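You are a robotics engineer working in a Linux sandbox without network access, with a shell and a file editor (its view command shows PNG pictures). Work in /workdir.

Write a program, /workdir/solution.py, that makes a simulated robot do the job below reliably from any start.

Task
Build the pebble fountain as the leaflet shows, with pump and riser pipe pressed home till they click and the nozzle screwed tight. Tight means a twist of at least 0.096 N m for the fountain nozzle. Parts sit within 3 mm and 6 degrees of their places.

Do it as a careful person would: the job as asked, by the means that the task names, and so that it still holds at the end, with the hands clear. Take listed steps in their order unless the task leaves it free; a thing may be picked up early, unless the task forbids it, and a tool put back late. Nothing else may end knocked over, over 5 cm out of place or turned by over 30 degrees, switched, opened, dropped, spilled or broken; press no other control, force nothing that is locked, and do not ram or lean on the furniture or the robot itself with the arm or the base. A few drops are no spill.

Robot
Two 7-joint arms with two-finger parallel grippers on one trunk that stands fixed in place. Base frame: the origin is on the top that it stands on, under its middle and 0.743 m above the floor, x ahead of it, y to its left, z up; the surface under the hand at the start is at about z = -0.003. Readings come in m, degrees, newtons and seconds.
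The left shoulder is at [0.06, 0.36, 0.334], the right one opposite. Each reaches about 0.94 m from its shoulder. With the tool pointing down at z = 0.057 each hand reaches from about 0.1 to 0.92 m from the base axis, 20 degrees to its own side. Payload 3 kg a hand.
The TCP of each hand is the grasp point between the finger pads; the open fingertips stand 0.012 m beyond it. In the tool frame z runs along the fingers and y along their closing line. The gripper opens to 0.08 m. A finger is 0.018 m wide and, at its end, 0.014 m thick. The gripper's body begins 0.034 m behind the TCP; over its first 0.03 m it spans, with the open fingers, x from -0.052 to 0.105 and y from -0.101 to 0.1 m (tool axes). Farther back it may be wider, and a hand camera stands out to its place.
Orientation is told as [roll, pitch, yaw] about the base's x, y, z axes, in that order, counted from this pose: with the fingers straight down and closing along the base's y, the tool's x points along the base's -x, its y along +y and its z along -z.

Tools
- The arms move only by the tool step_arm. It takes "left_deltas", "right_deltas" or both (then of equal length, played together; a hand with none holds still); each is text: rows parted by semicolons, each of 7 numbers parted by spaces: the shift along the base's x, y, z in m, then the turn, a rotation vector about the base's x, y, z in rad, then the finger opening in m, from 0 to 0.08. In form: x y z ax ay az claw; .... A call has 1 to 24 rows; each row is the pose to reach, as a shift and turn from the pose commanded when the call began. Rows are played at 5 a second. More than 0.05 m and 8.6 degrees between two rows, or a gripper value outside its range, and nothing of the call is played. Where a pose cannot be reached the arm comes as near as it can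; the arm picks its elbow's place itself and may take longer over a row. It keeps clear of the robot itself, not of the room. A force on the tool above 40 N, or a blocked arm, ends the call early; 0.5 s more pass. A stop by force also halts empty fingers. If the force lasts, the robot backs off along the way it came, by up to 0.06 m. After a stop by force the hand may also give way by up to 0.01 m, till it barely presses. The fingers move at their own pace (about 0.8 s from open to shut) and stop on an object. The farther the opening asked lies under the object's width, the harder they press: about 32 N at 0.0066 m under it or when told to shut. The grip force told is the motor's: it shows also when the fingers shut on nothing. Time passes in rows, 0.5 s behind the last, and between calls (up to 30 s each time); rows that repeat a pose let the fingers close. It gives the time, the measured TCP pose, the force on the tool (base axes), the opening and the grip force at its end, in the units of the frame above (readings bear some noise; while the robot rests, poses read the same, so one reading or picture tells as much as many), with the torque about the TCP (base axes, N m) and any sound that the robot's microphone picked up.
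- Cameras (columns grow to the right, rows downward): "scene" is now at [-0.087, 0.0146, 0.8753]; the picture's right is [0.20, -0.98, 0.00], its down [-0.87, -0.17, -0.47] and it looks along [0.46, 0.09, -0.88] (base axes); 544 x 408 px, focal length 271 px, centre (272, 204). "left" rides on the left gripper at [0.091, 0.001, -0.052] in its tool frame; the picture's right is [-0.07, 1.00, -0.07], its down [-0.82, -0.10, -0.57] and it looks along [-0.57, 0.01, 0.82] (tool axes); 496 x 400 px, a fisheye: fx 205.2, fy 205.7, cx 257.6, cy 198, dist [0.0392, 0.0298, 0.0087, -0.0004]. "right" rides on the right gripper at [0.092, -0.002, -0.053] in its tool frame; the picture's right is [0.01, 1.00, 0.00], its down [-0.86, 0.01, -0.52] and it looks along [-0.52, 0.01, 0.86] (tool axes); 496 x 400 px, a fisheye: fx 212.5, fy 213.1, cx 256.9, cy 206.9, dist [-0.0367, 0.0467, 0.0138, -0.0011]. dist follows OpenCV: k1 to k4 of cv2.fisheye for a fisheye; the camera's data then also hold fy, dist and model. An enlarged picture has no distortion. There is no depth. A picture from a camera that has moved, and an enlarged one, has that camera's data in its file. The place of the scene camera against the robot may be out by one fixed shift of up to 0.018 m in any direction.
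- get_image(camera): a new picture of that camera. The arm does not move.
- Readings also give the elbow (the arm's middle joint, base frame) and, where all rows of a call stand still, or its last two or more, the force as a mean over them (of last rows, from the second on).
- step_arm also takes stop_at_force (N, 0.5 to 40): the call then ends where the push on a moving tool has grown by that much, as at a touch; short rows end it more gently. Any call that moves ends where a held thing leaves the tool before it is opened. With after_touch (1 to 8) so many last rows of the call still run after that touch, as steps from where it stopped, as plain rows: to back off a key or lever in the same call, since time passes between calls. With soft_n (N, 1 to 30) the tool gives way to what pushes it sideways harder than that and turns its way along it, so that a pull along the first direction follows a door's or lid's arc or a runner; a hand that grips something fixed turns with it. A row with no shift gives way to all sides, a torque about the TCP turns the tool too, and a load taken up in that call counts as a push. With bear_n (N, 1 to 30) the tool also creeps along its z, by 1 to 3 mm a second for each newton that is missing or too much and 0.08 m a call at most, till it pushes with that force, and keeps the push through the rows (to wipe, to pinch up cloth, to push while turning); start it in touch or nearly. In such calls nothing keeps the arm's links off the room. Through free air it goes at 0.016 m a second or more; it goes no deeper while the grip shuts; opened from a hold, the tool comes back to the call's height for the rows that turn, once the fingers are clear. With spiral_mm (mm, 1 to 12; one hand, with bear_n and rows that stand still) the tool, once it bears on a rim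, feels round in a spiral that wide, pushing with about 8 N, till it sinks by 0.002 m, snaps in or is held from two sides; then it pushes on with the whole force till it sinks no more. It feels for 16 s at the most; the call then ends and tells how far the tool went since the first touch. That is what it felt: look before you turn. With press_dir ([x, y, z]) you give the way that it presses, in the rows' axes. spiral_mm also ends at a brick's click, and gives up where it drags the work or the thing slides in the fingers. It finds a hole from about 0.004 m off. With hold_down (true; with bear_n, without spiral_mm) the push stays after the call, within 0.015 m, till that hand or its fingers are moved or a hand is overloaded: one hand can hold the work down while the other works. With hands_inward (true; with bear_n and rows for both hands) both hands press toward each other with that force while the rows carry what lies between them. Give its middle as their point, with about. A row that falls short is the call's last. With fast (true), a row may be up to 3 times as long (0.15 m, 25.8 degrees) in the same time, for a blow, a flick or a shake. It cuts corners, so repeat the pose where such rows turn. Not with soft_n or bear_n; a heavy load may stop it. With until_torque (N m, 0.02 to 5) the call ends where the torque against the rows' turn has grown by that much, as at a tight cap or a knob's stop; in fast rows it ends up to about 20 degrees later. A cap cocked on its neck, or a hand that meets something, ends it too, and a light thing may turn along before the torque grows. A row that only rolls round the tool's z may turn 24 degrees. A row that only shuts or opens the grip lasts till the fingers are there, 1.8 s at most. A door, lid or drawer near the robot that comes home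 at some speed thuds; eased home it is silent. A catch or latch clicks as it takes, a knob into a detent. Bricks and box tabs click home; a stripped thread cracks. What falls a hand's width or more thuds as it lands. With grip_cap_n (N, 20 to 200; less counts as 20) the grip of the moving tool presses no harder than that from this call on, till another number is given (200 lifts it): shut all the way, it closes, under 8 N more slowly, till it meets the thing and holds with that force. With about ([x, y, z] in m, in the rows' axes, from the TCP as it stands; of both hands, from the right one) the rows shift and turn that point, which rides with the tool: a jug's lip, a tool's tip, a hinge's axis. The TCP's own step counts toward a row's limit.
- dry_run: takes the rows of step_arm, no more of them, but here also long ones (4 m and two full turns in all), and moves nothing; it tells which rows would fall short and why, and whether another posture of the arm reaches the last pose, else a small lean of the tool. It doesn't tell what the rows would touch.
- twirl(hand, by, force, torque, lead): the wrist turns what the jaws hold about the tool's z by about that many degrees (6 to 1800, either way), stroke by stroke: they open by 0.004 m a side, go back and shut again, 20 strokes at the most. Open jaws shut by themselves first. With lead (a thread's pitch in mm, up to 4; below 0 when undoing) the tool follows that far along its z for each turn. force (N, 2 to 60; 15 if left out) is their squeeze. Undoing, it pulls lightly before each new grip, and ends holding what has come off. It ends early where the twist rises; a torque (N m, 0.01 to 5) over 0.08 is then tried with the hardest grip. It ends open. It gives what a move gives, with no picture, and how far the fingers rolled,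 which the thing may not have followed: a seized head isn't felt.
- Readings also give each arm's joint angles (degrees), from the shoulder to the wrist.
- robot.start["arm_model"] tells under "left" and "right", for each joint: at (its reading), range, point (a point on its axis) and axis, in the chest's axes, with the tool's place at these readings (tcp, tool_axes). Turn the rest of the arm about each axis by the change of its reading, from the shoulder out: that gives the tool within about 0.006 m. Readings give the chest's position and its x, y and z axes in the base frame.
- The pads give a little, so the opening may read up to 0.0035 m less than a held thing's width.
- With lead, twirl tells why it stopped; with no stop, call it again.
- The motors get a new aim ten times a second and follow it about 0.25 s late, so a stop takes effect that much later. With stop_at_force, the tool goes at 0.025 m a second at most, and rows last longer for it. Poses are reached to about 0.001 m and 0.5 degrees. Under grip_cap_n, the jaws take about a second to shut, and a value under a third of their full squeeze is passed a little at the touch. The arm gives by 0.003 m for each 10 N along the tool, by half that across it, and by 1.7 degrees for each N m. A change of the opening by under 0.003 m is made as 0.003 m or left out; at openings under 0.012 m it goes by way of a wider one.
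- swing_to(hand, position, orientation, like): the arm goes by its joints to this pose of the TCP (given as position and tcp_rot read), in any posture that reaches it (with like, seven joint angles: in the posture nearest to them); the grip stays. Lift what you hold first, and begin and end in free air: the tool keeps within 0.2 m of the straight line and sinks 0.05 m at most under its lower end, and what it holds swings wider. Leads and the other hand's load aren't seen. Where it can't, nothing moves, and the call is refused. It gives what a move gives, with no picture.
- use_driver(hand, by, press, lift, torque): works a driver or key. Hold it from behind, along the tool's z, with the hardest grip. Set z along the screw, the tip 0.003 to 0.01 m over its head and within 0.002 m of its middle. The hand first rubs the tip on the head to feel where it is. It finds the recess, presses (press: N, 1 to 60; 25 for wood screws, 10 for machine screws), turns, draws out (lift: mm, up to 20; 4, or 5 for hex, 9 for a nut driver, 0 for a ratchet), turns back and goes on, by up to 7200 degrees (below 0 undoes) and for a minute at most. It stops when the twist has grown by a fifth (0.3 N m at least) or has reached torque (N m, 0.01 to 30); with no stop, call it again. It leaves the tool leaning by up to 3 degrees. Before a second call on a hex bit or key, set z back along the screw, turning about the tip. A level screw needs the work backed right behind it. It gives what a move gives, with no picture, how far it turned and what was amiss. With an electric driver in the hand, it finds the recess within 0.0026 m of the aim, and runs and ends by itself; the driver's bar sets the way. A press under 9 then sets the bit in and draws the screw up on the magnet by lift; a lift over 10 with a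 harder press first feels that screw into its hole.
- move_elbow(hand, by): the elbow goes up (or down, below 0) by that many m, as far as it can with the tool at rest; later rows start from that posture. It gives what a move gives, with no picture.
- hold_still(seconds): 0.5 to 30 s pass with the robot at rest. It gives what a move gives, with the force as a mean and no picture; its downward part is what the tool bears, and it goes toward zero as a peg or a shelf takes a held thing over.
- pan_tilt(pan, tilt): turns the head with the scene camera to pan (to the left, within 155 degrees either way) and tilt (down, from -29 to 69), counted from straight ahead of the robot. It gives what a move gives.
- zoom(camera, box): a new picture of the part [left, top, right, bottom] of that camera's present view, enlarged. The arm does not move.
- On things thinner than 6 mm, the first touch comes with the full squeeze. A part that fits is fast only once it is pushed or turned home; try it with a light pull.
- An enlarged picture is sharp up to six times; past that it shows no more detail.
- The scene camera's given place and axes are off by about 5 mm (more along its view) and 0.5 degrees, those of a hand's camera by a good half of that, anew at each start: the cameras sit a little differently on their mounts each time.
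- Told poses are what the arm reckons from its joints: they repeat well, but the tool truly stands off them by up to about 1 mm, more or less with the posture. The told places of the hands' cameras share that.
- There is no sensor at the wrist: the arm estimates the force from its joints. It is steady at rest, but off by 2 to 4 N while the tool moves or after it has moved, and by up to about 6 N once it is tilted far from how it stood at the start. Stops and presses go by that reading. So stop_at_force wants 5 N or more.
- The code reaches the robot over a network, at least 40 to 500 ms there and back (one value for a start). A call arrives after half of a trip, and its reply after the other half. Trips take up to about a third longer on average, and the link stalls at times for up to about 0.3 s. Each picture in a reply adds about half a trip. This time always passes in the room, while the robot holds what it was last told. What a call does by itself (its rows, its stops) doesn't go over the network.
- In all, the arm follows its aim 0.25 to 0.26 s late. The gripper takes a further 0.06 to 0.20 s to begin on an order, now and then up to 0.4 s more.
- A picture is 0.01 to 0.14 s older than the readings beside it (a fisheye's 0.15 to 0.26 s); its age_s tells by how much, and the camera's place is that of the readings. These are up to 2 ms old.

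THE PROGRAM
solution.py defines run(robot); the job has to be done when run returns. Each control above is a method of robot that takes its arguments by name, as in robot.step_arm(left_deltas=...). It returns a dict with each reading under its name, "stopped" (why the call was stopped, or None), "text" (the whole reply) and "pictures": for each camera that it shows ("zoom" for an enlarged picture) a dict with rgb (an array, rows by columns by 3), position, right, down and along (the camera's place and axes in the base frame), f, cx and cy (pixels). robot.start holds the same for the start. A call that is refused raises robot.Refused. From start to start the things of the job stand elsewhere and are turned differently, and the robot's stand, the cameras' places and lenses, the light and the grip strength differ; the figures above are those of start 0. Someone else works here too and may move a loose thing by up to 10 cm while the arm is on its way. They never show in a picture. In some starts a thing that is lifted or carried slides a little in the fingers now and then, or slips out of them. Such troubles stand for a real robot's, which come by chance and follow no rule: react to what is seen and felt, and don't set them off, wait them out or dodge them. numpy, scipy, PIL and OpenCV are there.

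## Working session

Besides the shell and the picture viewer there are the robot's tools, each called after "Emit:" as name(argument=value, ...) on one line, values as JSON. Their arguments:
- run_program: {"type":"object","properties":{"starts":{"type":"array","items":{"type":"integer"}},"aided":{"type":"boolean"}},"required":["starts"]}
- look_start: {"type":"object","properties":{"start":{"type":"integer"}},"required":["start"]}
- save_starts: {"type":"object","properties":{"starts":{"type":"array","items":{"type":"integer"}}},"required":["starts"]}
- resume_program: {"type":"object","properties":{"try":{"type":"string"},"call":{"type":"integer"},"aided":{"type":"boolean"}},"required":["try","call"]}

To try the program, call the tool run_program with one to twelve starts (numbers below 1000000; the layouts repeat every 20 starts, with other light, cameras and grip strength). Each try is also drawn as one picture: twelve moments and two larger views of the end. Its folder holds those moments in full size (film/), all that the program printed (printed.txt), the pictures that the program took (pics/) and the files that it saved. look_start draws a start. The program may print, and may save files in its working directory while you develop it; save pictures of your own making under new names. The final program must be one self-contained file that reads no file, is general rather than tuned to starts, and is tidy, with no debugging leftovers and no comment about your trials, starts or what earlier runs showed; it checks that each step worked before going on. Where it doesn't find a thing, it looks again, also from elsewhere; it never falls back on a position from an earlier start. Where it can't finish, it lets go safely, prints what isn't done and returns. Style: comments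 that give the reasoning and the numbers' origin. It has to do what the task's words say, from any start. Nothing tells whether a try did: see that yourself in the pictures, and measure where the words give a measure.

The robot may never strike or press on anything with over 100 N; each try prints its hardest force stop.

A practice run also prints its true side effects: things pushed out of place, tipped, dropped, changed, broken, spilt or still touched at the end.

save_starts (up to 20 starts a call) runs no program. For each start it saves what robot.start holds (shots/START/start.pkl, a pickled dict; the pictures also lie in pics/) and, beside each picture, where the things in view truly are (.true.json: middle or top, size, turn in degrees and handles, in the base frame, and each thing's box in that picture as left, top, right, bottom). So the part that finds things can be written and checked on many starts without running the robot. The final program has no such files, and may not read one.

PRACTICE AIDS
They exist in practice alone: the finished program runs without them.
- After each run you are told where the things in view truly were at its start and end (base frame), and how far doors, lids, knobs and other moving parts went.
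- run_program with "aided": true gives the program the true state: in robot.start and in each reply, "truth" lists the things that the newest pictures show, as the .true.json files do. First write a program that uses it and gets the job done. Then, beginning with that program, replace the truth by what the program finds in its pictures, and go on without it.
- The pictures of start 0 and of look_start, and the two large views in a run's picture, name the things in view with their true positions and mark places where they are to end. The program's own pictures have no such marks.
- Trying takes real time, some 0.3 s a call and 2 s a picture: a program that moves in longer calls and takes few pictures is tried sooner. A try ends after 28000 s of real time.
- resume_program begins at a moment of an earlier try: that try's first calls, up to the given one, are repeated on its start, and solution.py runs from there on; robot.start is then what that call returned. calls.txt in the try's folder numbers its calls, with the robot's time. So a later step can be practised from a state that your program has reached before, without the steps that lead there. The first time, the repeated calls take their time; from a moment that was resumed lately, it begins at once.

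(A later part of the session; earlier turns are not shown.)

```bash
cd /workdir && cat src/60_plan.py
```

```text
# ---------------------------------------------------------------- planning

PARKED = np.array([-35.0, -35, 0, 130, 0, 85, 0])  # folded up and swung outward, for either arm
AT_EASE = np.array([0.0, 20, 0, 120, 0, 60, -45])
HOVER = 0.09    # m above its work from where a hand takes its first look
PLAY = 0.004    # m between a part and each open finger
KEEP_OFF, SQUEEZE = 0.036, 0.018  # m: the robot stops so far from its own body, or up to so much nearer
MOST_FALL = 0.015  # m that a part may be let fall on the mat, if the hand can go no lower
EASY = 6        # what a move costs that is made in postures with little strain
NO_LOAD = np.zeros((0, 4))
YAWS = np.arange(0, 360, 15)
ANY_LEAN = (0, 10, -10, 20, -20, 30, -30, 45, 52, 60, -38, -45)  # beyond these, the hand meets the table
FEW_LEANS = (0, 20, -20, 45)
# Ways to rest the fingers on a spot: their lean, and how far (m) they stay back from it.
TOUCHES = ((0, 0), (-25, 0), (25, 0), (45, 0), (52, 0), (56, 0.002), (59, 0.006))

# Where a hand works: the tool's pose, the height above it at which swings end, and the postures up there.
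Station = namedtuple("Station", "arm tool rise postures strain")
# Taking a part at a station and bringing it to a goal (None: into the open), through the air or dragged.
Move = namedtuple("Move", "cost part take goal dragged")


@lru_cache(maxsize=None)
def hand_skin(opening_mm):
    """Points on the hand, and the room (m) to be left under each: only the fingers feel a touch."""
    palm, pads = skin(PALM, 0.008), skin(fingers(opening_mm / 1000), 0.005)
    return np.r_[palm, pads], np.r_[np.full(len(palm), 0.003), np.zeros(len(pads))]


def look_up(heights, step, points):
    cell = np.clip(np.rint((points[..., :2] - MAP_FROM) / step), 0, np.array(heights.shape) - 1).astype(int)
    return heights[cell[..., 0], cell[..., 1]]


def stamp(heights, cloud, margin):
    hull = cv2.convexHull(np.float32(cloud[:, :2]))
    grown = (hull + circle(margin, 0, 12)[:, :2] - MAP_FROM).reshape(-1, 2)
    corners = cv2.convexHull(np.int32(16 * grown[:, ::-1] / FINE))
    cv2.fillConvexPoly(heights, corners, cloud[:, 2].max() + 0.0005, shift=4)


def load_balls(part, tool):
    """Spheres round a held part, in the tool's frame."""
    points = apply(inverse(tool), skin(part.boxes(), 0.02))
    return balls(list(0.025 * np.unique(np.rint(points / 0.025), axis=0)), 0.02)


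def tips_height(tool):
    return apply(tool, rectangle(FINGER_HALF_WIDTH, 0, FINGER_TIP))[:, 2].min()


def width_across(part, tool):
    """How wide the part is where the fingers close on it."""
    cloud = np.concatenate([solid for solid in part.solids() if solid[:, 2].max() > tips_height(tool)]) - tool[:3, 3]
    contour = along_loop(cloud[cv2.convexHull(np.float32(1000 * cloud[:, :2]), returnPoints=False)[:, 0]], 100, UP)[0]
    closing = tool[:3, 1]
    return np.ptp(contour[abs(contour @ np.cross(closing, UP)) < FINGER_HALF_WIDTH + 0.002] @ closing)


def opening_for(part, tool):
    return max(0.028, width_across(part, tool) + 2 * PLAY)


def grip_on(part, yaw, lean):
    """The tool's pose with the fingers' lowest edge at the part's grip height, beside its middle."""
    a = np.radians(abs(lean))
    height = part.kind.grip * part.scale / 1000 + FINGER_TIP * np.cos(a) + FINGER_HALF_WIDTH * np.sin(a)
    # 3 mm toward the wrist at full lean: that centres the pads' lowest corners, and the pipe passes the palm.
    return part.T @ upright([0, 0, 0], yaw) @ pose([0.003 * lean / 45, 0, height], tool_axes(0, lean))


def equivalents(thing):
    """All poses in which a part looks as it does in this one."""
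    return [thing.T @ upright([0, 0, 0], yaw) for yaw in YAWS if yaw % (thing.kind.period or 1) == 0]


def squared(part, tool):
    """The part as the closing jaws leave it: between them, with its nearest pair of sides square to them."""
    closing, rotation = tool[:3, 1], part.T[:3, :3]
    x, y, z = closing @ rotation
    normal = max(np.diag([x, y, z]) if part.kind.period else np.array([[x, y, 0], [0, 0, z]]), key=np.linalg.norm)
    middle = part.middle - closing * (closing @ (part.middle - tool[:3, 3]))
    return part.posed(middle, between(rotation @ normal, closing) @ rotation)


def grips_on(part, leans, step):
    """Poses of the tool for taking a part, each with how much higher (m) it may stay, and a price."""
    kind, metres = part.kind, part.scale / 1000
    if tilt_of(part.T) < 30:
        spare = np.ptp(kind.solids[0][:, 2]) * metres / (2 if kind in SHEER else 4)
        for lean, yaw in product(leans, range(0, 360, max(step, kind.grip_period))):
            yield grip_on(part, yaw, lean), spare, 0
    if not part.fallen or kind is DECK or kind is PIPE and not part.tumbled:
        return
    # A fallen part is also taken with the fingers level, from wherever they hardly turn it as they close.
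    facing = [np.degrees(np.arctan2(y, x)) for x, y, z in part.T[:3, 2 * (not kind.period):3].T if abs(z) < 0.98]
    yaws = np.unique(np.add.outer(facing or [0], range(0, 360, 90 if kind.period else 30)).round() % 360)
    cloud = np.concatenate(part.solids())
    jolts = [abs(np.concatenate(squared(part, upright(part.middle, yaw)).solids()) - cloud).max() for yaw in yaws]
    deep, longest = min(0.009, part.middle[2] - part.bottom - 0.0016), kind.halves.argmax()
    length = part.T[:3, longest] * kind.halves[longest] * metres
    for lean, (yaw, jolt), share in product(leans, zip(yaws, jolts), (0, 0.4, -0.4, 0.75, -0.75)):
        tool = upright(part.middle + share * length, yaw) @ pose([0.003 * lean / 45, 0, 0], tool_axes(0, lean))
        off_middle = (kind.radius > 30) * 0.4 + (kind is PIPE)
        if jolt < min(jolts) + 0.005 and abs(share) <= off_middle * (abs(unit(length) @ tool[:3, 1]) < 0.5):
            down = tips_height(tool) - tool[2, 3] + deep
            yield shifted(tool, -down * UP), deep, 3 * (not part.tumbled) + 300 * jolt + 3 * abs(share)


def rests(held, opening):
    """Ways to put a held part on level ground, the most upright first. From a slant it falls onto its foot."""
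    axis, easy = held.T[:3, 2], tool_axes(0, 10).T @ UP
    steepest = np.degrees(np.arctan(held.kind.halves[:2].min() / held.kind.waist)) - 5
    for tilt in [0, *np.arange(10, steepest, 5), 90, tilt_of(pose(rotation=between(easy, UP)) @ held.T)]:
        up = turn(unit(np.cross(axis, easy)), tilt) @ axis  # the vertical, in the tool's frame
        rest = held.resting(between(up @ held.T[:3, :3], UP))
        lowest = apply(rest.T @ inverse(held.T), hand_skin(round(1000 * opening))[0])[:, 2].min()
        if up[2] < -0.35 and lowest > -MOST_FALL:
            yield rest


class Planner:
    """Plans against a map of heights, so a hand that is clear at its work is clear all the way up."""

    def __init__(self, world, arms, leave_out=None, doubtful=0.01):
        self.world, self.arms = world, arms
        self.floors, self.known = {}, {}
        ratio = round(COARSE / FINE)
        rough = world.surroundings()
        rough = np.maximum(rough, cv2.dilate(rough * (rough > 0.05), disc(doubtful / COARSE)))
        self.heights = np.float32(world.table + look_up(rough, COARSE, map_cells(FINE, 0)))
        if leave_out and leave_out.fallen:
            # Low clutter round a fallen part is the part itself, or the wood on which it lies.
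            around = np.full_like(self.heights, -1)
            stamp(around, np.concatenate(leave_out.solids()) + 0.03 * UP, 0.035)
            low = self.heights < around
            self.heights[low] = np.minimum(self.heights[low], max(leave_out.bottom, world.table))
        if world.basin:
            stamp(self.heights, world.basin.solids()[0], 0.002)
            for hollow in HOLLOWS:
                stamp(self.heights, apply(world.basin.T, hollow * world.scale / 1000), 0)
        # Loose things have only been seen from afar, to about 5 mm.
        solids = [(solid[:, 2].max(), solid, margin)
                  for things, margin in ((world.built(), 0.0015), ([world.board] + world.loose, 0.004))
                  for thing in things if thing not in (None, leave_out) for solid in thing.solids()]
        for leaflet, share in product(world.leaflets, np.linspace(0, 1, 60)):  # a ramp, with its prop behind
            back, half, top = LEAFLET_FACE[3] * leaflet.scale / 1000
            stair = apply(leaflet.T, rectangle(back, half, share * top, (1 + share) * back))
            solids.append((stair[0, 2], stair, 0.004 + 0.008 * share))
        tops = np.full_like(self.heights, world.table)
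        for _, solid, margin in sorted(solids, key=first):
            stamp(tops, solid, margin)
        self.heights = np.maximum(self.heights, tops)
        self.coarse = cv2.dilate(self.heights, np.ones((ratio, ratio), np.uint8))[::ratio, ::ratio]

    def lift_needed(self, tool, opening):
        """How far the hand has to stay above this pose."""
        key = round(1000 * opening), tuple(np.round(tool, 4).ravel())
            points, room = hand_skin(key[0])
            points = apply(tool, points)
            self.known[key] = max(0.0, np.max(look_up(self.heights, FINE, points) + room - points[:, 2]))

    def passes(self, part):
        """Whether a carried part is 8 mm above all that is under it."""
        points = skin(part.boxes(), 0.008)
        return np.all(points[:, 2] > look_up(self.heights, FINE, points) + 0.008)

    def sunk(self, spheres):
        """How far each sphere of each posture would have to rise to keep about 15 mm off all on the map."""
        depths = -spheres[..., 2]
        sizes = np.rint((spheres[:1, :, 3].ravel() + 0.015) / COARSE).astype(int)
        for size in set(sizes):
            if size not in self.floors:
                steps = np.arange(-size, size + 1)
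                bowl = COARSE * np.sqrt(np.maximum(size**2 - steps**2 - steps[:, None]**2, 0))
                self.floors[size] = ndimage.grey_dilation(self.coarse, footprint=disc(size), structure=bowl)
            depths[:, sizes == size] += look_up(self.floors[size], COARSE, spheres[:, sizes == size])
        return depths

    def aloft(self, spheres):
        return np.all(self.sunk(spheres) < 0, 1)

    def margins(self, arm, q, load=None):
        """For each posture: whether it keeps off the room, and what it has to spare to its joints' ends and the robot.

        Without `load`, the hand may be down at its work."""
        T, upper, fore = arm_balls(arm.kinematics, q)
        hand = hand_balls(T, NO_LOAD if load is None else load)
        links = np.concatenate([upper, fore], 1)
        pairs = ((links, arm.neighbour), (hand, arm.neighbour), (hand, arm.stand), (hand, upper), (fore, arm.stand),
                 (fore[:, 5:], upper[:, :2]))
        # The robot goes right up to the post, whose spheres are generous at its foot, where only the hand comes.
        gaps = [gap(*pair) for pair in pairs] + [gap(links, POST_BALLS) + 0.006, gap(hand, POST_BALLS) + 0.026]
        spare = np.c_[(arm.kinematics.slack(q) - 4) / 100, np.column_stack(gaps) - KEEP_OFF,
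                      3 * berth(carried(T, HAND_OUTLINE)) - SQUEEZE]
        # The first two spheres are the shoulder, which only turns on the spot.
        return self.aloft(links[:, 2:]) & (load is None or self.aloft(hand)), spare

    def rise_needed(self, tool, least, load):
        """How far straight up the hand has to go before it may swing."""
        spheres = hand_balls(tool[None], load, 0.01)
        over_all = self.world.table + TALLEST + spheres[..., 3] - spheres[..., 2]  # no height helps with the wall
        return max(least, np.minimum(self.sunk(spheres), over_all).max() + 0.005)

    def station(self, arm, tool, least=HOVER, load=NO_LOAD):
        """The postures from which this arm can go straight down to a pose; None if there are none."""
        key = arm, round(least, 3), len(load) > 0, tuple(np.round(tool, 3).ravel())
            kinematics, rise = arm.kinematics, self.rise_needed(tool, least, load)
            q = kinematics.postures(tool)
            strain = np.zeros(len(q))
            for lift, carrying in ((0, None), (rise / 2, None), (rise / 2, load)):
                if not len(q):
                    break
                q = np.nan_to_num(kinematics.follow(q, lift * UP), nan=999) if lift else q
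                clear, spare = self.margins(arm, q, carrying)
                squeezed = -spare.min(1, initial=0) / SQUEEZE
                clear &= squeezed < 1
                q = q[clear]
                strain = np.maximum(strain[clear], kinematics.strain(q, AT_EASE) + 10 * squeezed[clear])
            strain += np.minimum(abs(q - arm.q).max(1) / 40, 1) + abs(q - arm.q).sum(1) / 1000
            strain += 8 * sum(np.allclose(tool[:2], T[:2], atol=[0.3] * 3 + [0.03]) for T in arm.failures)
            self.known[key] = Station(arm, tool, rise, q[np.argsort(strain)[:8]], strain.min()) if len(q) else None

    def can_sidestep(self, arm, tool, offset):
        """Whether the hand, which is straight above `tool`, can go sideways from there with what it holds."""
        down = arm.kinematics.follow(arm.q, (tool - arm.tool)[:3, 3])
        q = np.nan_to_num(np.r_[down, arm.kinematics.follow(np.nan_to_num(down), offset)], nan=999)
        clear, spare = self.margins(arm, q)
        return clear[1] and np.all(spare[1] >= np.minimum(spare[0], 0)) and all(
            self.lift_needed(shifted(T, -0.01 * UP), arm.width) == 0 and (not arm.held or self.passes(arm.part(T)))
            for T in (shifted(tool, share * offset) for share in (1, 0.67, 0.33)))

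    def passable(self, arm, path, load):
        """Whether straight lines in joint space through some postures are clear, and nowhere tighter than their ends."""
        legs = [np.linspace(a, b, 2 + int(abs(b - a).max() / 2)) for a, b in zip(path, path[1:])]
        clear, spare = self.margins(arm, np.concatenate(legs), load)
        # An arm that already stands too near something in the room gets 10 degrees to come clear.
        clear[:6] |= not clear[0]
        return clear.all() and np.all(spare > spare[[0, -1]].min(0, initial=0.003) - 0.003)

    def ways(self, arm, goals, load, rng, direct):
        """Paths to try: straight, then over the top, then along two trees that grow from both ends."""
        def moved(q, by):
            there = arm.kinematics.follow(q, by)[0]
            return there if np.isfinite(there).all() else q

        def nearest(tree, q):
            return min(tree, key=lambda branch: np.linalg.norm(branch[-1] - q))

        for goal, by in product(goals[:4 * direct], (0, 0.1, 0.2, 0.3)):
            yield [arm.q, moved(arm.q, by * UP), moved(goal, by * UP), goal]
        trees = [[arm.q]], [[goal] for goal in goals]
        for q in arm.trail[::-1]:  # the way by which it came may be the only way out
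            if self.passable(arm, [trees[0][-1][-1], q], load):
                trees[0].append(trees[0][-1] + [q])
        for k in range(800):
            tree, other = trees[k % 2], trees[1 - k % 2]
            branch = tree[rng.integers(len(tree))]
            if rng.random() < 0.4:
                q = moved(branch[-1], rng.normal([0, 0, 0.04], 0.07))
            else:  # folded up, an arm has room to turn any way
                folded = PARKED + np.r_[rng.uniform(-30, 110), rng.normal(0, 50 * rng.random(), 6)]
                branch = nearest(tree, folded) if rng.random() < 0.5 else branch
                q = branch[-1] + min(1, 1.3 * rng.random()) * (folded - branch[-1])
            clear, spare = self.margins(arm, q, load)
            root, tip = arm.kinematics.forward([branch[0], q])[0][:, 2, 3]
            if clear[0] and spare.min() > 0 and tip > min(root, 0.3) and self.passable(arm, [branch[-1], q], load):
                tree.append(branch + [q])
                yield (tree[-1] + nearest(other, q)[::-1])[::-1 if k % 2 else 1]

    def route(self, arm, goals, load, rng, direct):
        """Postures to pass from the present one to one of the goals."""
        for path in self.ways(arm, goals, load, rng, direct):
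            if self.passable(arm, path, load):
                for skip in range(len(path) - 2, 0, -1):
                    if direct and self.passable(arm, [path[skip - 1], path[skip + 1]], load):
                        del path[skip]
                return path[1:]
        raise Trouble(f"the {arm.hand} arm finds no clear way")

    def takes(self, part, leans, step=15):
        """Stations for taking the part, `step` degrees apart, each with the fingers' opening and their load."""
        for grip, spare, price in grips_on(part, leans, step):
            opening = opening_for(part, grip)
            higher = self.lift_needed(grip, opening)
            if opening <= WIDEST and higher <= spare:
                grip = shifted(grip, higher * UP)
                load = load_balls(part, grip)
                for arm in self.arms:
                    station = self.station(arm, grip, self.rise_needed(grip, HOVER, load))
                    if station:
                        yield station._replace(strain=station.strain + 400 * higher + price), opening, load

    def touches(self, spot, shifts):
        """Stations for resting the shut fingers on a spot, with room for some shifts from there."""
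        for (lean, back), yaw in product(TOUCHES, YAWS):
            lowest_edge = upright(spot, yaw) @ pose([back, 0, 0], tool_axes(0, lean))
            tool = lowest_edge @ pose([np.sign(lean) * FINGER_HALF_WIDTH, 0, -FINGER_TIP])
            if all(self.lift_needed(shifted(tool, by), 0) < 0.002 for by in shifts):
                yield from filter(None, (self.station(arm, tool) for arm in self.arms))

    def delivery(self, arm, tool, opening, load, most_drop=0.0, clearance=0.0):
        """The station for letting go of a part, as near above this pose as the hand fits."""
        drop = self.lift_needed(tool, opening)
        if drop > most_drop + 0.0005:
            return None
        station = self.station(arm, shifted(tool, drop * UP), clearance - drop + 0.05, load)
        return station and station._replace(strain=station.strain + 50 * drop)

    def transfer(self, part, goal, leans, step=15, **limits):
        """The easiest way for one hand to carry a part to a goal."""
        best = None
        for rank, lean in enumerate(leans):
            if best and best.cost < EASY + rank:  # easy enough: the later leans are second choices
                break
            for (take, opening, load), T in product(self.takes(part, [lean], step), equivalents(goal)):
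                leave = self.delivery(take.arm, T @ inverse(part.T) @ take.tool, opening, load, **limits)
                if leave and (not best or take.strain + leave.strain + rank < best.cost):
                    best = Move(take.strain + leave.strain + rank, part, take, goal, False)
        return best

    def laid_out(self, part, yaws):
        """A resting part put on bare mat, turned in each of some ways; the roomiest and handiest places first."""
        cells = map_cells(COARSE, self.world.table)
        bare = (self.coarse < self.world.table + 0.001) & self.world.bare
        for x, y, radius in ROBOT_FEET:
            bare &= np.linalg.norm(cells[..., :2] - [x, y], axis=2) > radius
        room = COARSE * ndimage.distance_transform_edt(bare)
        merit = np.minimum(room, 0.11) - 0.12 * np.linalg.norm(cells[..., :2] - [0.4, 0], axis=2)
        merit[room < 0.02] = -np.inf
        while np.isfinite(merit.max()):
            spot = cells.reshape(-1, 3)[merit.argmax()]
            merit[np.linalg.norm(cells - spot, axis=2) < 0.1] = -np.inf
            for laid in (part.at(upright(spot, yaw) @ part.T) for yaw in yaws):
                if look_up(room, COARSE, skin(laid.boxes(), COARSE)).min() > 0:
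                    yield laid

    def limits(self, seat):
        """How far the part may drop into its seat, and from how high above it has to come."""
        entry = max(thing.top for thing in [self.world.basin] + self.world.built() if thing.overlaps(seat))
        return dict(most_drop=seat.kind.drop / 1000, clearance=entry - seat.place[2])

    def fitting(self, part, seat):
        """A move that brings the part straight to its seat."""
        if part.tumbled:  # only the pipe is long enough to be set upright by a level hand
            return self.transfer(part, seat, (30, 15, 45, 0, -30, -15), **self.limits(seat)) if part.kind is PIPE else None
        return self.transfer(part, seat, part.kind.leans, **self.limits(seat))

    def righting(self, part):
        """A move that puts a tumbled part in the open, as nearly upright as the grip on it allows."""
        best = None
        for lean in ANY_LEAN:
            for take, opening, _ in self.takes(part, [lean]):
                for rest in islice(rests(part.at(inverse(take.tool) @ squared(part, take.tool).T), opening), 1):
                    move = Move(take.strain + 1.5 * EASY + tilt_of(rest.T) / 6, part, take, None, False)
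                    best = min(best or move, move, key=first)
            if best and best.cost < 2.5 * EASY:
                break
        return best

    def layings(self, part, seat):
        """Moves that lay the part out in the open, turned to suit the next move."""
        step = 15 if any(self.takes(part, ANY_LEAN)) else 5
        turns = np.array([0, 90, 45, -45, -90, 135, -135, 180])[:part.kind.period // 45 or 1]
        most = 8 * len(turns) * any(self.takes(part, ANY_LEAN, step))
        for staged in islice(self.laid_out(part.resting(np.eye(3)), yaw_of(seat.T) + turns), most):
            later = self.fitting(staged, seat)
            move = later and self.transfer(part, staged, ANY_LEAN, step, most_drop=0.002)
            if move:
                yield move._replace(cost=move.cost + later.cost)

    def staging(self, part, seat):
        """The easiest of those moves; the longer it has looked, the less it asks."""
        best = None
        for count, move in enumerate(() if part.tumbled else self.layings(part, seat)):
            best = min(best or move, move, key=first)
            if best.cost < 2 * EASY + 3 + count + max(0, best.take.strain - EASY):  # no place mends a hard take
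                break
        return best or part.fallen and self.righting(part)

    def dragging(self, part, seat):
        """A move that slides the part, under the shut fingers, to where a hand can take it with ease."""
        summit = np.r_[part.middle[:2], part.top]
        if part.kind is PIPE or not any(self.touches(summit, [0 * UP])):  # the pipe would topple
            return None
        underside = skin(part.boxes(), 0.004)
        for by in np.concatenate([circle(radius, 0, 16) for radius in (0.03, 0.06, 0.1, 0.15)]):
            shifts, goal = np.linspace(0 * by, by, 9), part.at(shifted(part.T, by))
            uneven = np.mean(abs(look_up(self.heights, FINE, underside + shifts[:, None]) - part.bottom) > 0.005, 1)
            if uneven.max() > uneven[0] or not any(take.strain < EASY for take, *_ in self.takes(goal, FEW_LEANS, 30)):
                continue
            # The more the fingers lean, the sooner they slide off.
            rated = [(at.strain + 10 * (1 + at.tool[2, 2]), at) for at in self.touches(summit, shifts)]
            for cost, station in sorted(rated, key=first):
                postures = station.postures
                for share in (0.25, 0.5, 1):
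                    there = station.arm.kinematics.follow(postures, share * by - station.rise * UP)
                    clear, spare = self.margins(station.arm, np.nan_to_num(there, nan=999))
                    postures = postures[clear & np.all(spare > (share / 2 - 1) * SQUEEZE, 1)]
                if len(postures):
                    cost += EASY * (2.5 + 3 * part.tumbled)  # for the moves still to come
                    return Move(cost, part, station._replace(postures=postures), goal, True)
        return None
```

```bash
cd /workdir && cat dev.py build.sh cases.py t12.py; cat src/40_parts.py
```

```text
# ======================= development harness (not in the final file)
import pickle,time,sys,os,traceback
np.set_printoptions(suppress=True,precision=2,linewidth=200)
cv2.setNumThreads(1)
LOG=open('log.txt','w',buffering=1)
KINDS={k.name:k for k in [s[0] for s in STEPS]+[BASIN,BOARD,LEAFLET]}
class Proxy:
    def __init__(s,r): s.r=r;s.n=0;s.start=r.start;s.Refused=r.Refused;s.truth=None
    def __getattr__(s,name):
        def call(**kw):
            s.n+=1
            try: L=getattr(s.r,name)(**kw)
            except s.Refused as e: print(s.n,name,'REFUSED',str(e)[:40],kw.get('hand'),[a.q.tolist() for a in JOB.arms if a.hand==kw.get('hand')],np.round(kw.get('like',0),1).tolist(),file=LOG);raise
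            s.truth=L.get('truth') or s.truth
            if name not in('zoom','get_image'):
                h=kw.get('hand') or ('left' if 'left_deltas' in kw else 'right');f=sys._getframe(1);st=[]
                while f and len(st)<9: st.append(f.f_code.co_name);f=f.f_back
                x={k:v for k,v in L.items() if k in('heard','fingers rolled') or 'reach' in k or 'hardest press' in k}
                print(s.n,'%.0f'%L['clock'],'<'.join(a for a in st[2:] if a[0]!='<' and a not in("build","run","fill","play","follow","glide","swing","finish")),h[0],(np.array(L[h+'_position'])*1000).round(1),'F',L[h+'_contact_force'],'w',L[h+'_gripper_width'],L[h+'_gripper_force'],('STOP '+L['stopped'][:70]) if L['stopped'] else '',x or '',file=LOG)
            return L
        return call
def plain(t): return t and ([n for n,k in KINDS.items() if k is t.kind][0],t.T,t.scale,t.quality,t.fallen)
def unplain(d): return d and Thing(KINDS[d[0]],*d[1:])
def overlay(fit,pic,size=230):
    k=size/pic.size.max();im=cv2.resize((255*(pic.rgb[:,:,::-1]/255.)**.65).astype(np.uint8),None,fx=k,fy=k,interpolation=cv2.INTER_AREA)
    P=model_edges(fit.shape,fit.T,fit.scale,pic)[0]
    for u in pic.project(P)[pic.shows(P)]: cv2.circle(im,tuple((((u+.5)*k-.5)*16).round().astype(int)),12,(255,0,255),-1,cv2.LINE_AA,4)
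    out=np.zeros((size,size,3),np.uint8);out[:im.shape[0],:im.shape[1]]=im[::-1,::-1][:size,:size];return out
_init=Fit.__init__;NF=[0]
def _fit(s,shape,pictures,T,scale,sigma,*a,**k):
    s.dev=[p.mount for p in pictures],T,scale,sigma;_init(s,shape,pictures,T,scale,sigma,*a,**k)
def record(s,who,**more):
    cams,T,scale,sigma=s.dev;pictures=s.pictures
    NF[0]+=1;d=JOB.world.checked;tag='%02d_%03d_%s'%(d,NF[0],who)
    print('  fit',tag,STEPS[min(d,18)][0].name,'sup %.2f/%.2f'%(s.support,s.closeness),'mv',s.moved[sigma>1e-4].round(1),'at',(1000*s.T[:3,3]).round(1),'%.1f sc %.3f'%(yaw_of(s.T),s.scale),file=LOG)
    for i,p in enumerate(pictures[-2:]):
        im=overlay(s,p);cv2.putText(im,'%d %s %.2f'%(d,who[:10],s.support),(2,12),0,.4,(0,255,255),1);cv2.imwrite('f%s_%d.jpg'%(tag,i),im)
    pickle.dump(dict(more,T0=T,T=s.T,scale0=scale,scale=s.scale,sigma=sigma,kit=JOB.world.scale,support=s.support,tools=[a.tool for a in JOB.arms],pics=[dict({k:v for k,v in p.__dict__.items() if k not in('rgb','tints','bare','robot')},tone=None if p.tints is None else (tones(p)-p.tints)[0,0],mount=c,rgb=cv2.imencode('.jpg',p.rgb,[1,97,7,0x111111])[1]) for p,c in zip(pictures,cams)]),open('f%s.pkl'%tag,'wb'))
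Fit.__init__=_fit
def truth_near(s,kind,at):
    c=[t for t in s.rig.robot.truth or [] if kind.name in t['name']]
    return min(c,key=lambda t:np.linalg.norm(t['centre']-at),default=None)
def sized(s,part,seen,pictures):
    tr=truth_near(s,part.kind,part.middle);fit=getattr(seen,'fit',None) or Fit(part.kind.shape,pictures,seen.T,seen.scale,doubt())
    print('  in sized',part.kind.name,'q %.2f col %.2f tilt %.0f'%(seen.quality,getattr(seen,'coloured',0),tilt_of(seen.T)),(1000*seen.middle).round(),tr and ((1000*np.array(tr['centre'])).round(),tr['tilt']),file=LOG)
    record(fit,'sized',truth=tr,part=plain(part),tints=np.float16(s.world.tints.get(part.kind,0)),table=s.world.table,known=[plain(t) for t in s.world.loose+s.world.built()])
_fill=Job.fill
def dump(s,name):
    W=s.world;R=s.rig.robot
    pickle.dump(dict(start={k:v for k,v in R.start.items() if k!='truth'},world={k:v for k,v in W.__dict__.items() if k in('mounts','clutter','bare','done','checked')},lost={k.name:v for k,v in W.lost.items()},one={k:plain(getattr(W,k)) for k in('basin','board')},many={k:[plain(t) for t in getattr(W,k)] for k in('loose','leaflets','mistaken','first_parts')},mat=W.mat,tints={k.name:np.float16(v) for k,v in W.tints.items()} if name!="s" else None,arms=[(a.tool,a.opening,a.q,plain(a.held)) for a in s.arms]),open('%s%d.pkl'%(name,R.n),'wb'))
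def fill(s,seat):
    W=s.world;dump(s,'s')
    if W.done>=(UNTIL[int(1e7*abs(W.basin.place[0]))%len(UNTIL)] if isinstance(UNTIL,list) else UNTIL):
        try: ROUNDS and scatter(s)
        except Exception: print(traceback.format_exc()[-700:])
        raise KeyboardInterrupt
    print('== step',W.done,seat.kind.name,'call',s.rig.robot.n,'cpu %.0f'%time.process_time(),'loose',len(W.loose),file=LOG)
    try: _fill(s,seat)
    except Trouble: dump(s,'t');raise
Job.fill=fill
_take=Job.take
def take(s,arm,part,grip):
    _take(s,arm,part,grip)
    if s.world.done in DROPS:
        W=s.world;DROPS.remove(W.done);rng=np.random.default_rng(int(1e7*abs(part.place[0])))
        if rng.random()>PDROP: return
        if rng.random()<PFAR:
            pl=s.planner();arm.withdraw(pl);to=arm.tool[:3,3]+rng.uniform(.3,.9)*(W.basin.place-arm.tool[:3,3])
            to[2]=max(arm.tool[2,3],max(t.top for t in W.things())+.04+arm.tool[2,3]-arm.part(arm.tool).place[2])
            st=pl.station(arm,pose(to,arm.tool[:3,:3]),0,arm.load)
            if st: arm.visit(pl,st)
        else: arm.glide(shifted(arm.tool,rng.choice([0,.02,.06])*UP))
        k=arm.held.kind;arm.held=None;arm.jaws(.08);W.lost[k]=arm.tool[:3,3];raise Trouble('dev drop %s at %s'%(k.name,arm.tool[:3,3]))
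Job.take=take
_plan=Job.plan
def plan(s,seat,parts):
    t=time.process_time();m=_plan(s,seat,parts)
    if not m: print('  in plan none',seat.kind.name,file=LOG)
    elif m.goal is not seat or m.part.fallen or m.cost>9: print('  in plan %.1f'%m.cost,'drag' if m.dragged else 'fit' if m.goal is seat else 'stage' if m.goal else 'right',m.take.arm.hand,'lean %.0f'%(180-tilt_of(m.take.tool)),m.part.place,m.goal and m.goal.place,'%.0fs'%(time.process_time()-t),file=LOG)
    return m
Job.plan=plan
_run=run;_jinit=Job.__init__
def jinit(s,robot):
    global JOB
    JOB=s
    if not RESUME: return _jinit(s,robot)
    D=pickle.load(open('/workdir/runs/%s/s%d.pkl'%RESUME,'rb'));now=robot.start;robot.start=D['start'];robot.n=RESUME[1]
    _jinit(s,robot);W=s.world;W.__dict__.update(D['world']);W.mat=D['mat'];s.calibrated=True
    s.rig.do('hold_still',seconds=.5)
    for k,v in D['one'].items(): setattr(W,k,unplain(v))
    for k,v in D['many'].items(): setattr(W,k,[unplain(x) for x in v])
    for a,d in zip(s.arms,D['arms']): a.opening=d[1]
    W.lost={KINDS[n]:v for n,v in D['lost'].items()}
    def once(): del s.survey
    s.survey=once
Job.__init__=jinit
def run(robot):
    t=time.time()
    try: _run(Proxy(robot))
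    except KeyboardInterrupt: pass
    except Exception: print(traceback.format_exc()[-700:])
    print('steps',JOB.world.done,'calls',JOB.rig.robot.n,'real %.0f cpu %.0f'%(time.time()-t,time.process_time()),'MB',__import__('resource').getrusage(0).ru_maxrss//1024)
def scatter(s):
    W=s.world;rng=np.random.default_rng(int(1e7*abs(W.basin.place[0])));res=[]
    seat=lambda k:W.seated(next(x for x in STEPS[W.done:] if x[0] is k))
    pool=[k for k in dict.fromkeys(x[0] for x in STEPS[W.done:]) if k.name not in SKIP];pool=[pool[i] for i in rng.permutation(len(pool))]
    for r in range(ROUNDS):
        kinds=pool[3*r:3*r+3];stale=False
        for k in kinds:
            try:
                if stale: s.free_hands();s.survey();stale=False
                arm=s.fetch(seat(k),[t for t in W.loose if t.kind is k]);pl=s.planner();arm.withdraw(pl);home=arm.tool[:3,3]
                for _ in range(60):
                    a=rng.uniform(0,7);to=(W.basin.place+rng.uniform(.05,.13)*np.r_[np.cos(a),np.sin(a),0]) if rng.random()<.5 else home+rng.uniform(0,.6)*(W.basin.place-home)
                    to[2]=max(.2,max(t.top for t in W.things())+.06);a=rng.uniform(0,7)
                    st=pl.station(arm,pose(to,turn(UP,rng.uniform(0,360))@turn([np.cos(a),np.sin(a),0],rng.uniform(0,MAXT))@arm.tool[:3,:3]),0,arm.load)
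                    if st and st.strain<5 and st.tool[2,2]<-.4: arm.visit(pl,st);break
                arm.held=None;arm.jaws(.08);W.lost[k]=arm.tool[:3,3]
            except SETBACKS as e: print('!! pre',k.name,e if isinstance(e,Trouble) else 'CRASH '+traceback.format_exc()[-600:],file=LOG);stale=True
        stale=True
        for k in kinds:
            ok=False
            for tries in range(3):
                try:
                    if stale: s.free_hands();dump(s,'u');s.survey();stale=False
                    dump(s,'s');parts=[t for t in W.loose if t.kind is k];print('== step',W.done,k.name,'call',s.rig.robot.n,'cpu %.0f'%time.process_time(),file=LOG)
                    parts=[t for t in parts if t.fallen]
                    s.lay_down(s.fetch(seat(k),parts));p=W.loose[-1];p.fallen=False;W.lost.pop(k,None);[a for a in s.arms if abs(a.q-PARKED).max()>10][0].picture()
                    tr=truth_near(s,k,p.middle);ok='tilt%s'%(tr and tr['tilt']);break
                except SETBACKS as e: print('!!',e if isinstance(e,Trouble) else 'CRASH '+traceback.format_exc()[-600:],file=LOG);stale=True
            if not ok: W.lost.pop(k,None)
            res.append('%s:%s/%d'%(k.name[:6],ok,tries));print('  in RESULT',res[-1],file=LOG)
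    print(*res)
SKIP=('pipe','deck');ROUNDS=0;MAXT=80;PDROP=1;PFAR=.5;RESUME=None;UNTIL=99;DROPS=[]
#!/bin/sh
# build.sh final | build.sh ["python lines appended, e.g. RESUME=('029_start60',120);UNTIL=3;TRIES=1"]
cd /workdir
if [ "$1" = final ]; then cat src/*.py | grep -v '#DEV' > solution.py
else (echo "import os;os.environ['OPENBLAS_NUM_THREADS']='1'"; cat src/*.py dev.py; echo "$1") > solution.py; fi
python3 -c "compile(open('solution.py').read(),'s','exec')"
CASES=[('056_start142',RING,[.425,.003,.059]),('056_start147',CUP,[.373,-.111,.017]),('056_start147',LIGHT,[.359,.01,.061]),('056_start149',RING,[.5,.092,.059]),('056_start154',BLACK,[.447,-.029,.074]),('056_start155',YELLOW,[.382,-.236,.063]),('055_start171',YELLOW,[-.028,-.118,.012])]
exec(open('lib.py').read());exec(open('cases.py').read())
for run,k,at in CASES:
    W0,pics,n=surveys(run);last=max(int(os.path.basename(f)[1:-4]) for f in glob.glob(f'runs/{run}/s*.pkl'))
    W,A=loadstate(f'{run}/s{last}');W.first_parts=W0.loose;W.first_pictures=pics(0);P=pics(n-1)
    for t in W.loose: t.fallen=t.kind is k and not among(t,W0.loose)
    for t in W0.loose:
        if t.quality>SURE: W.learn_tints(t,[p for p in W.first_pictures if not p.whole])
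    for p in P: p.screens=p.robot+W.fountain()
    t=time.time();L=W.leads(k,P);print(run,k.name,'%.1fs'%(time.time()-t),[('%.2f'%getattr(l,'score',0),(1000*(l.middle-at)).round().astype(int).tolist()) for l in L])


# ---------------------------------------------------------------- the kit

class Kind:
    """A sort of part, in mm, with its origin in the middle of its underside.

    solids: convex clouds, the main body first;
    rims: further edges that show from afar; details: those that show instead from close by;
    period: the turn (degrees) after which it looks the same, 0 if it is round;
    grip: the height of the fingertips on it; grip_period: the turn between ways to close them on it;
    leans: how the hand may lean to fit it; drop: how far it may slide into its seat by itself.
    """

    def __init__(self, name, colour, solids, rims=(), details=(), period=0, grip=1.6, grip_period=1, leans=(0,),
                 drop=0):
        self.name, self.colour, self.solids = name, np.array(colour).T, solids
        self.period, self.grip, self.grip_period, self.leans, self.drop = period, grip, grip_period, leans, drop
        outlines = [outline(solids[0])] + [outline(solid, 96 // max(3, len(solids))) for solid in solids[1:]]
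        self.rough, self.shape = [*outlines, *rims], [*outlines, *(details or rims)]
        self.height = max(solid[:, 2].max() for solid in solids)
        self.radius = np.hypot(*solids[0].T[:2]).max()
        bulk = max(solids, key=lambda solid: np.ptp(solid, axis=0).prod())
        self.halves, self.waist = np.ptp(bulk, axis=0) / 2, (bulk[:, 2].min() + bulk[:, 2].max()) / 2

    def coloured(self, tints):
        return np.all((tints > self.colour[0]) & (tints < self.colour[1]), -1)


def pebble(name, colour, half_length, half_width, height, waves):
    """A blunt ellipsoid with a hole; `waves` are the 3rd and 4th harmonics (percent) of its outline."""
    a = np.arange(48) * 2 * np.pi / 48
    uneven = 1 + np.dot(waves, [np.cos(3 * a), np.sin(3 * a), np.cos(4 * a), np.sin(4 * a)]) / 100
    loop = circle(1, 0) * [half_length, half_width, 0] * uneven[:, None]
    cloud = np.concatenate([loop * (1 - v**4) ** 0.2 + UP * height * (1 + v) / 2
                            for v in np.sin(np.linspace(-1.45, 1.45, 13))])
    return Kind(name + " pebble", colour, [cloud], [rim(circle(6.45, height - 0.3))], period=360,
                grip_period=180, **THREADED)


# Colours are ranges of a part's tones (see `tones`) less the mat's, which takes out the light.
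ANY = (-9, 9)
PALE, STONE, DARK = ([(-0.35, 0.15), (-0.35, 0.2), lightness] for lightness in ((0, 9), (-0.5, 0.65), (-9, 0.1)))
BLUE, BRICK, OCHRE = [ANY, (-9, -0.25), ANY], [(-9, -0.4), ANY, ANY], [ANY, (0.2, 9), ANY]
WOOD, METAL = [(-9, -0.05), (-0.05, 9), (-0.2, 9)], [ANY, ANY, ANY]

# Leaning by 45 degrees lets the pipe pass beside the palm, up to the camera, so a part can be taken far
# down along it. The lowest pebble has 40 mm left to slide.
THREADED = dict(leans=(45, 20, 0), drop=52)

# Sizes were measured on enlarged pictures of the parts. A kit is larger or smaller than this by a
# few percent as a whole; that factor is measured on the basin.
BASIN = Kind("basin", METAL, [rounded_box(125.8, 72.7, 3.6, 62.4, 9.9, 3.9)], period=180)
BASIN_SCALES = (0.94, 0.98, 1.02, 1.06)
BASIN_FLOOR = 9.9
# The room inside it: down to the ledges at its ends, to its floor, and to the frames on that.
HOLLOWS = [rectangle(115, 62, 52.7), rectangle(105, 62, BASIN_FLOOR), rectangle(54, 24, 17.8)]
WALLS = [box(x, y, (10, 62)) for s in (1, -1)
         for x, y in (((119 * s, 125 * s), (-72, 72)), ((-125, 125), (66 * s, 72 * s)))]
# The black frames on the basin's floor that take the pump and the two filters.
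BAYS = [only(outline(slab(50.9, 20.7, 9.4, 17.8)), lambda x, y, z: abs(x) > 26)] + [
    rim(rectangle(half, 17.9, z, x), 32, side)
    for half, x, top in ((21.7, 0, 15), (10.2, 37.7, 17.8), (10.2, -37.7, 17.8)) for z, side in ((9.4, -1), (top, 1))]
PEGS = ((-19.3, -24), (38.6, -24), (96.5, -24), (-67.5, 14.5), (9.6, 24), (67.5, 24))
BOARD = Kind("board", WOOD, [slab(120.5, 48.2, 0, 9.6)] + [lathe((5.3, 9.6), (5.3, 19)) + [x, y, 0] for x, y in PEGS],
             period=360)
LEAFLET_FACE = np.array([[0, 211.5, 0], [0, -211.5, 0], [151, -211.5, 266], [151, 211.5, 266]])
LEAFLET = Kind("leaflet", PALE, [LEAFLET_FACE])
PUMP = Kind("pump", DARK, [rounded_box(21.25, 17.4, 0, 29, 2.8, 2.8), lathe((4.3, 29), (4.3, 37.7), (3.4, 38.7))],
            period=180, grip=14, grip_period=90)
FILTER = Kind("filter", BLUE, [rounded_box(9.65, 17.4, 0, 32.9, 1.9, 1.9)], period=180, grip=16, grip_period=90)
PIPE = Kind("pipe", METAL, [lathe((7.65, 0), (7.65, 11.7)), lathe((5.85, 12), (5.85, 161.8), (4.4, 164.5)),
                            lathe((3.8, 164.5), (3.8, 172), (2.95, 173))], grip=140)
PIPE_TIP = [rim(circle(2.95, 173), 48), rim(circle(4.4, 164.5), 48, 1), outline(PIPE.solids[2], 32),
            only(outline(lathe((5.85, 140), (5.85, 161.8)), 48), lambda x, y, z: (z > 141) & (z < 161))]
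DECK = Kind("deck", DARK, [slab(117.3, 64.2, 0, 3.9), lathe((14.4, 3.9), (14.4, 19.3))], [rim(circle(6.3, 19.3))],
            period=180, grip=5.6, leans=(45,), drop=68)
RING = Kind("ring", METAL, [lathe((10.2, 0), (10.7, 0.5), (10.7, 11.1), (10.2, 11.6))],
            [rim(circle(6.5, 11.6))], [rim(circle(10.25, 11.6), 48), rim(circle(6.9, 11.6))], **THREADED)
RING.shape[0] = only(RING.shape[0], lambda x, y, z: z < 10)  # the top face outshines the chamfer round it
NOZZLE = Kind("nozzle", METAL, [lathe((11.9, 0), (12.4, 0.5), (12.4, 13.3)), lathe((8.7, 23.2), (8.7, 23.3))],
              [rim(circle(7.15, 23.3), 16)], [rim(circle(7.15, 23.3)), rim(circle(2.9, 15.8), 12)],
              grip=2, leans=(45, 20, 0))
NOZZLE_PITCH = 1.25
BESIDE_STACK = (45, 30, 15, -20)
CUP = Kind("cup", METAL, [lathe((22.3, 0), (22.3, 12.7))], [rim(circle(19.5, 12.7))],
           [rim(circle(22.3, 12.7), 32, 1), rim(circle(19.95, 12.7), 48), rim(circle(19.95, 3.1), 24, -1)],
           grip=4.6, leans=BESIDE_STACK)
# The raised ring on the deck in which a cup stands.
CUP_RING = [rim(circle(radius, z), 48, side * (z == 0)) for radius, side in ((24.4, -1), (26.55, 1)) for z in (0, 3.3)]
LIGHT = Kind("tea light", PALE, [lathe((18.35, 0), (18.35, 15.4))], [rim(circle(18.35, 15.4), 32, 1)],
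             grip=7, leans=BESIDE_STACK, drop=4)
GREY = pebble("grey", STONE, 59.6, 26.8, 17.4, (2, -2.2, 0.4, 1.3))
RED = pebble("red", BRICK, 52, 25.5, 17.4, (3.3, -0.3, -1.3, -0.3))
WHITE = pebble("white", PALE, 44.4, 23.8, 16.4, (0.4, 3.2, 0.2, 1.2))
BLACK = pebble("black", DARK, 38.1, 22.2, 16.4, (-2.7, 1.5, -0.2, 1.3))
YELLOW = pebble("yellow", OCHRE, 31.8, 20.4, 15.4, (-3, -1.2, 1, 0))
# How far (m) two parts sink into their seats, the nozzle till its thread takes; and how far aside they surely do not.
SHALLOW = {NOZZLE: (0.0031, 0.0075), CUP: (0.0033, 0.0045)}
SOFT = (LIGHT,)  # its foil does not stand the full squeeze
LOOK_ALIKES = {RING: [NOZZLE], NOZZLE: [RING]}
SHEER = (RING, NOZZLE)  # their sides hold the fingers up to the top
REVERSIBLE = (RING, FILTER)  # either end may be up

# The leaflet's steps in their order: the part, then its place in the basin's frame (mm along the
# basin, mm above the table) and its turn in the leaflet's view from above (degrees).
STEPS = [(PUMP, 0, 10.3, 0), (FILTER, -37.7, 10.3, 0), (FILTER, 37.7, 10.3, 0), (PIPE, 0, 39, 0),
         (DECK, 0, 52.7, 0), (GREY, 0, 72.3, 0),
         (RING, 0, 89.3, 0), (RED, 0, 100.9, 25), (RING, 0, 118.3, 0), (WHITE, 0, 129.9, -20),
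         (RING, 0, 146.3, 0), (BLACK, 0, 157.9, 15), (RING, 0, 174.3, 0), (YELLOW, 0, 185.9, -10),
         (NOZZLE, 0, 203.3, 0), (CUP, -89.5, 56.6, 0), (CUP, 89.5, 56.6, 0),
         (LIGHT, -89.5, 59.7, 0), (LIGHT, 89.5, 59.7, 0)]
```

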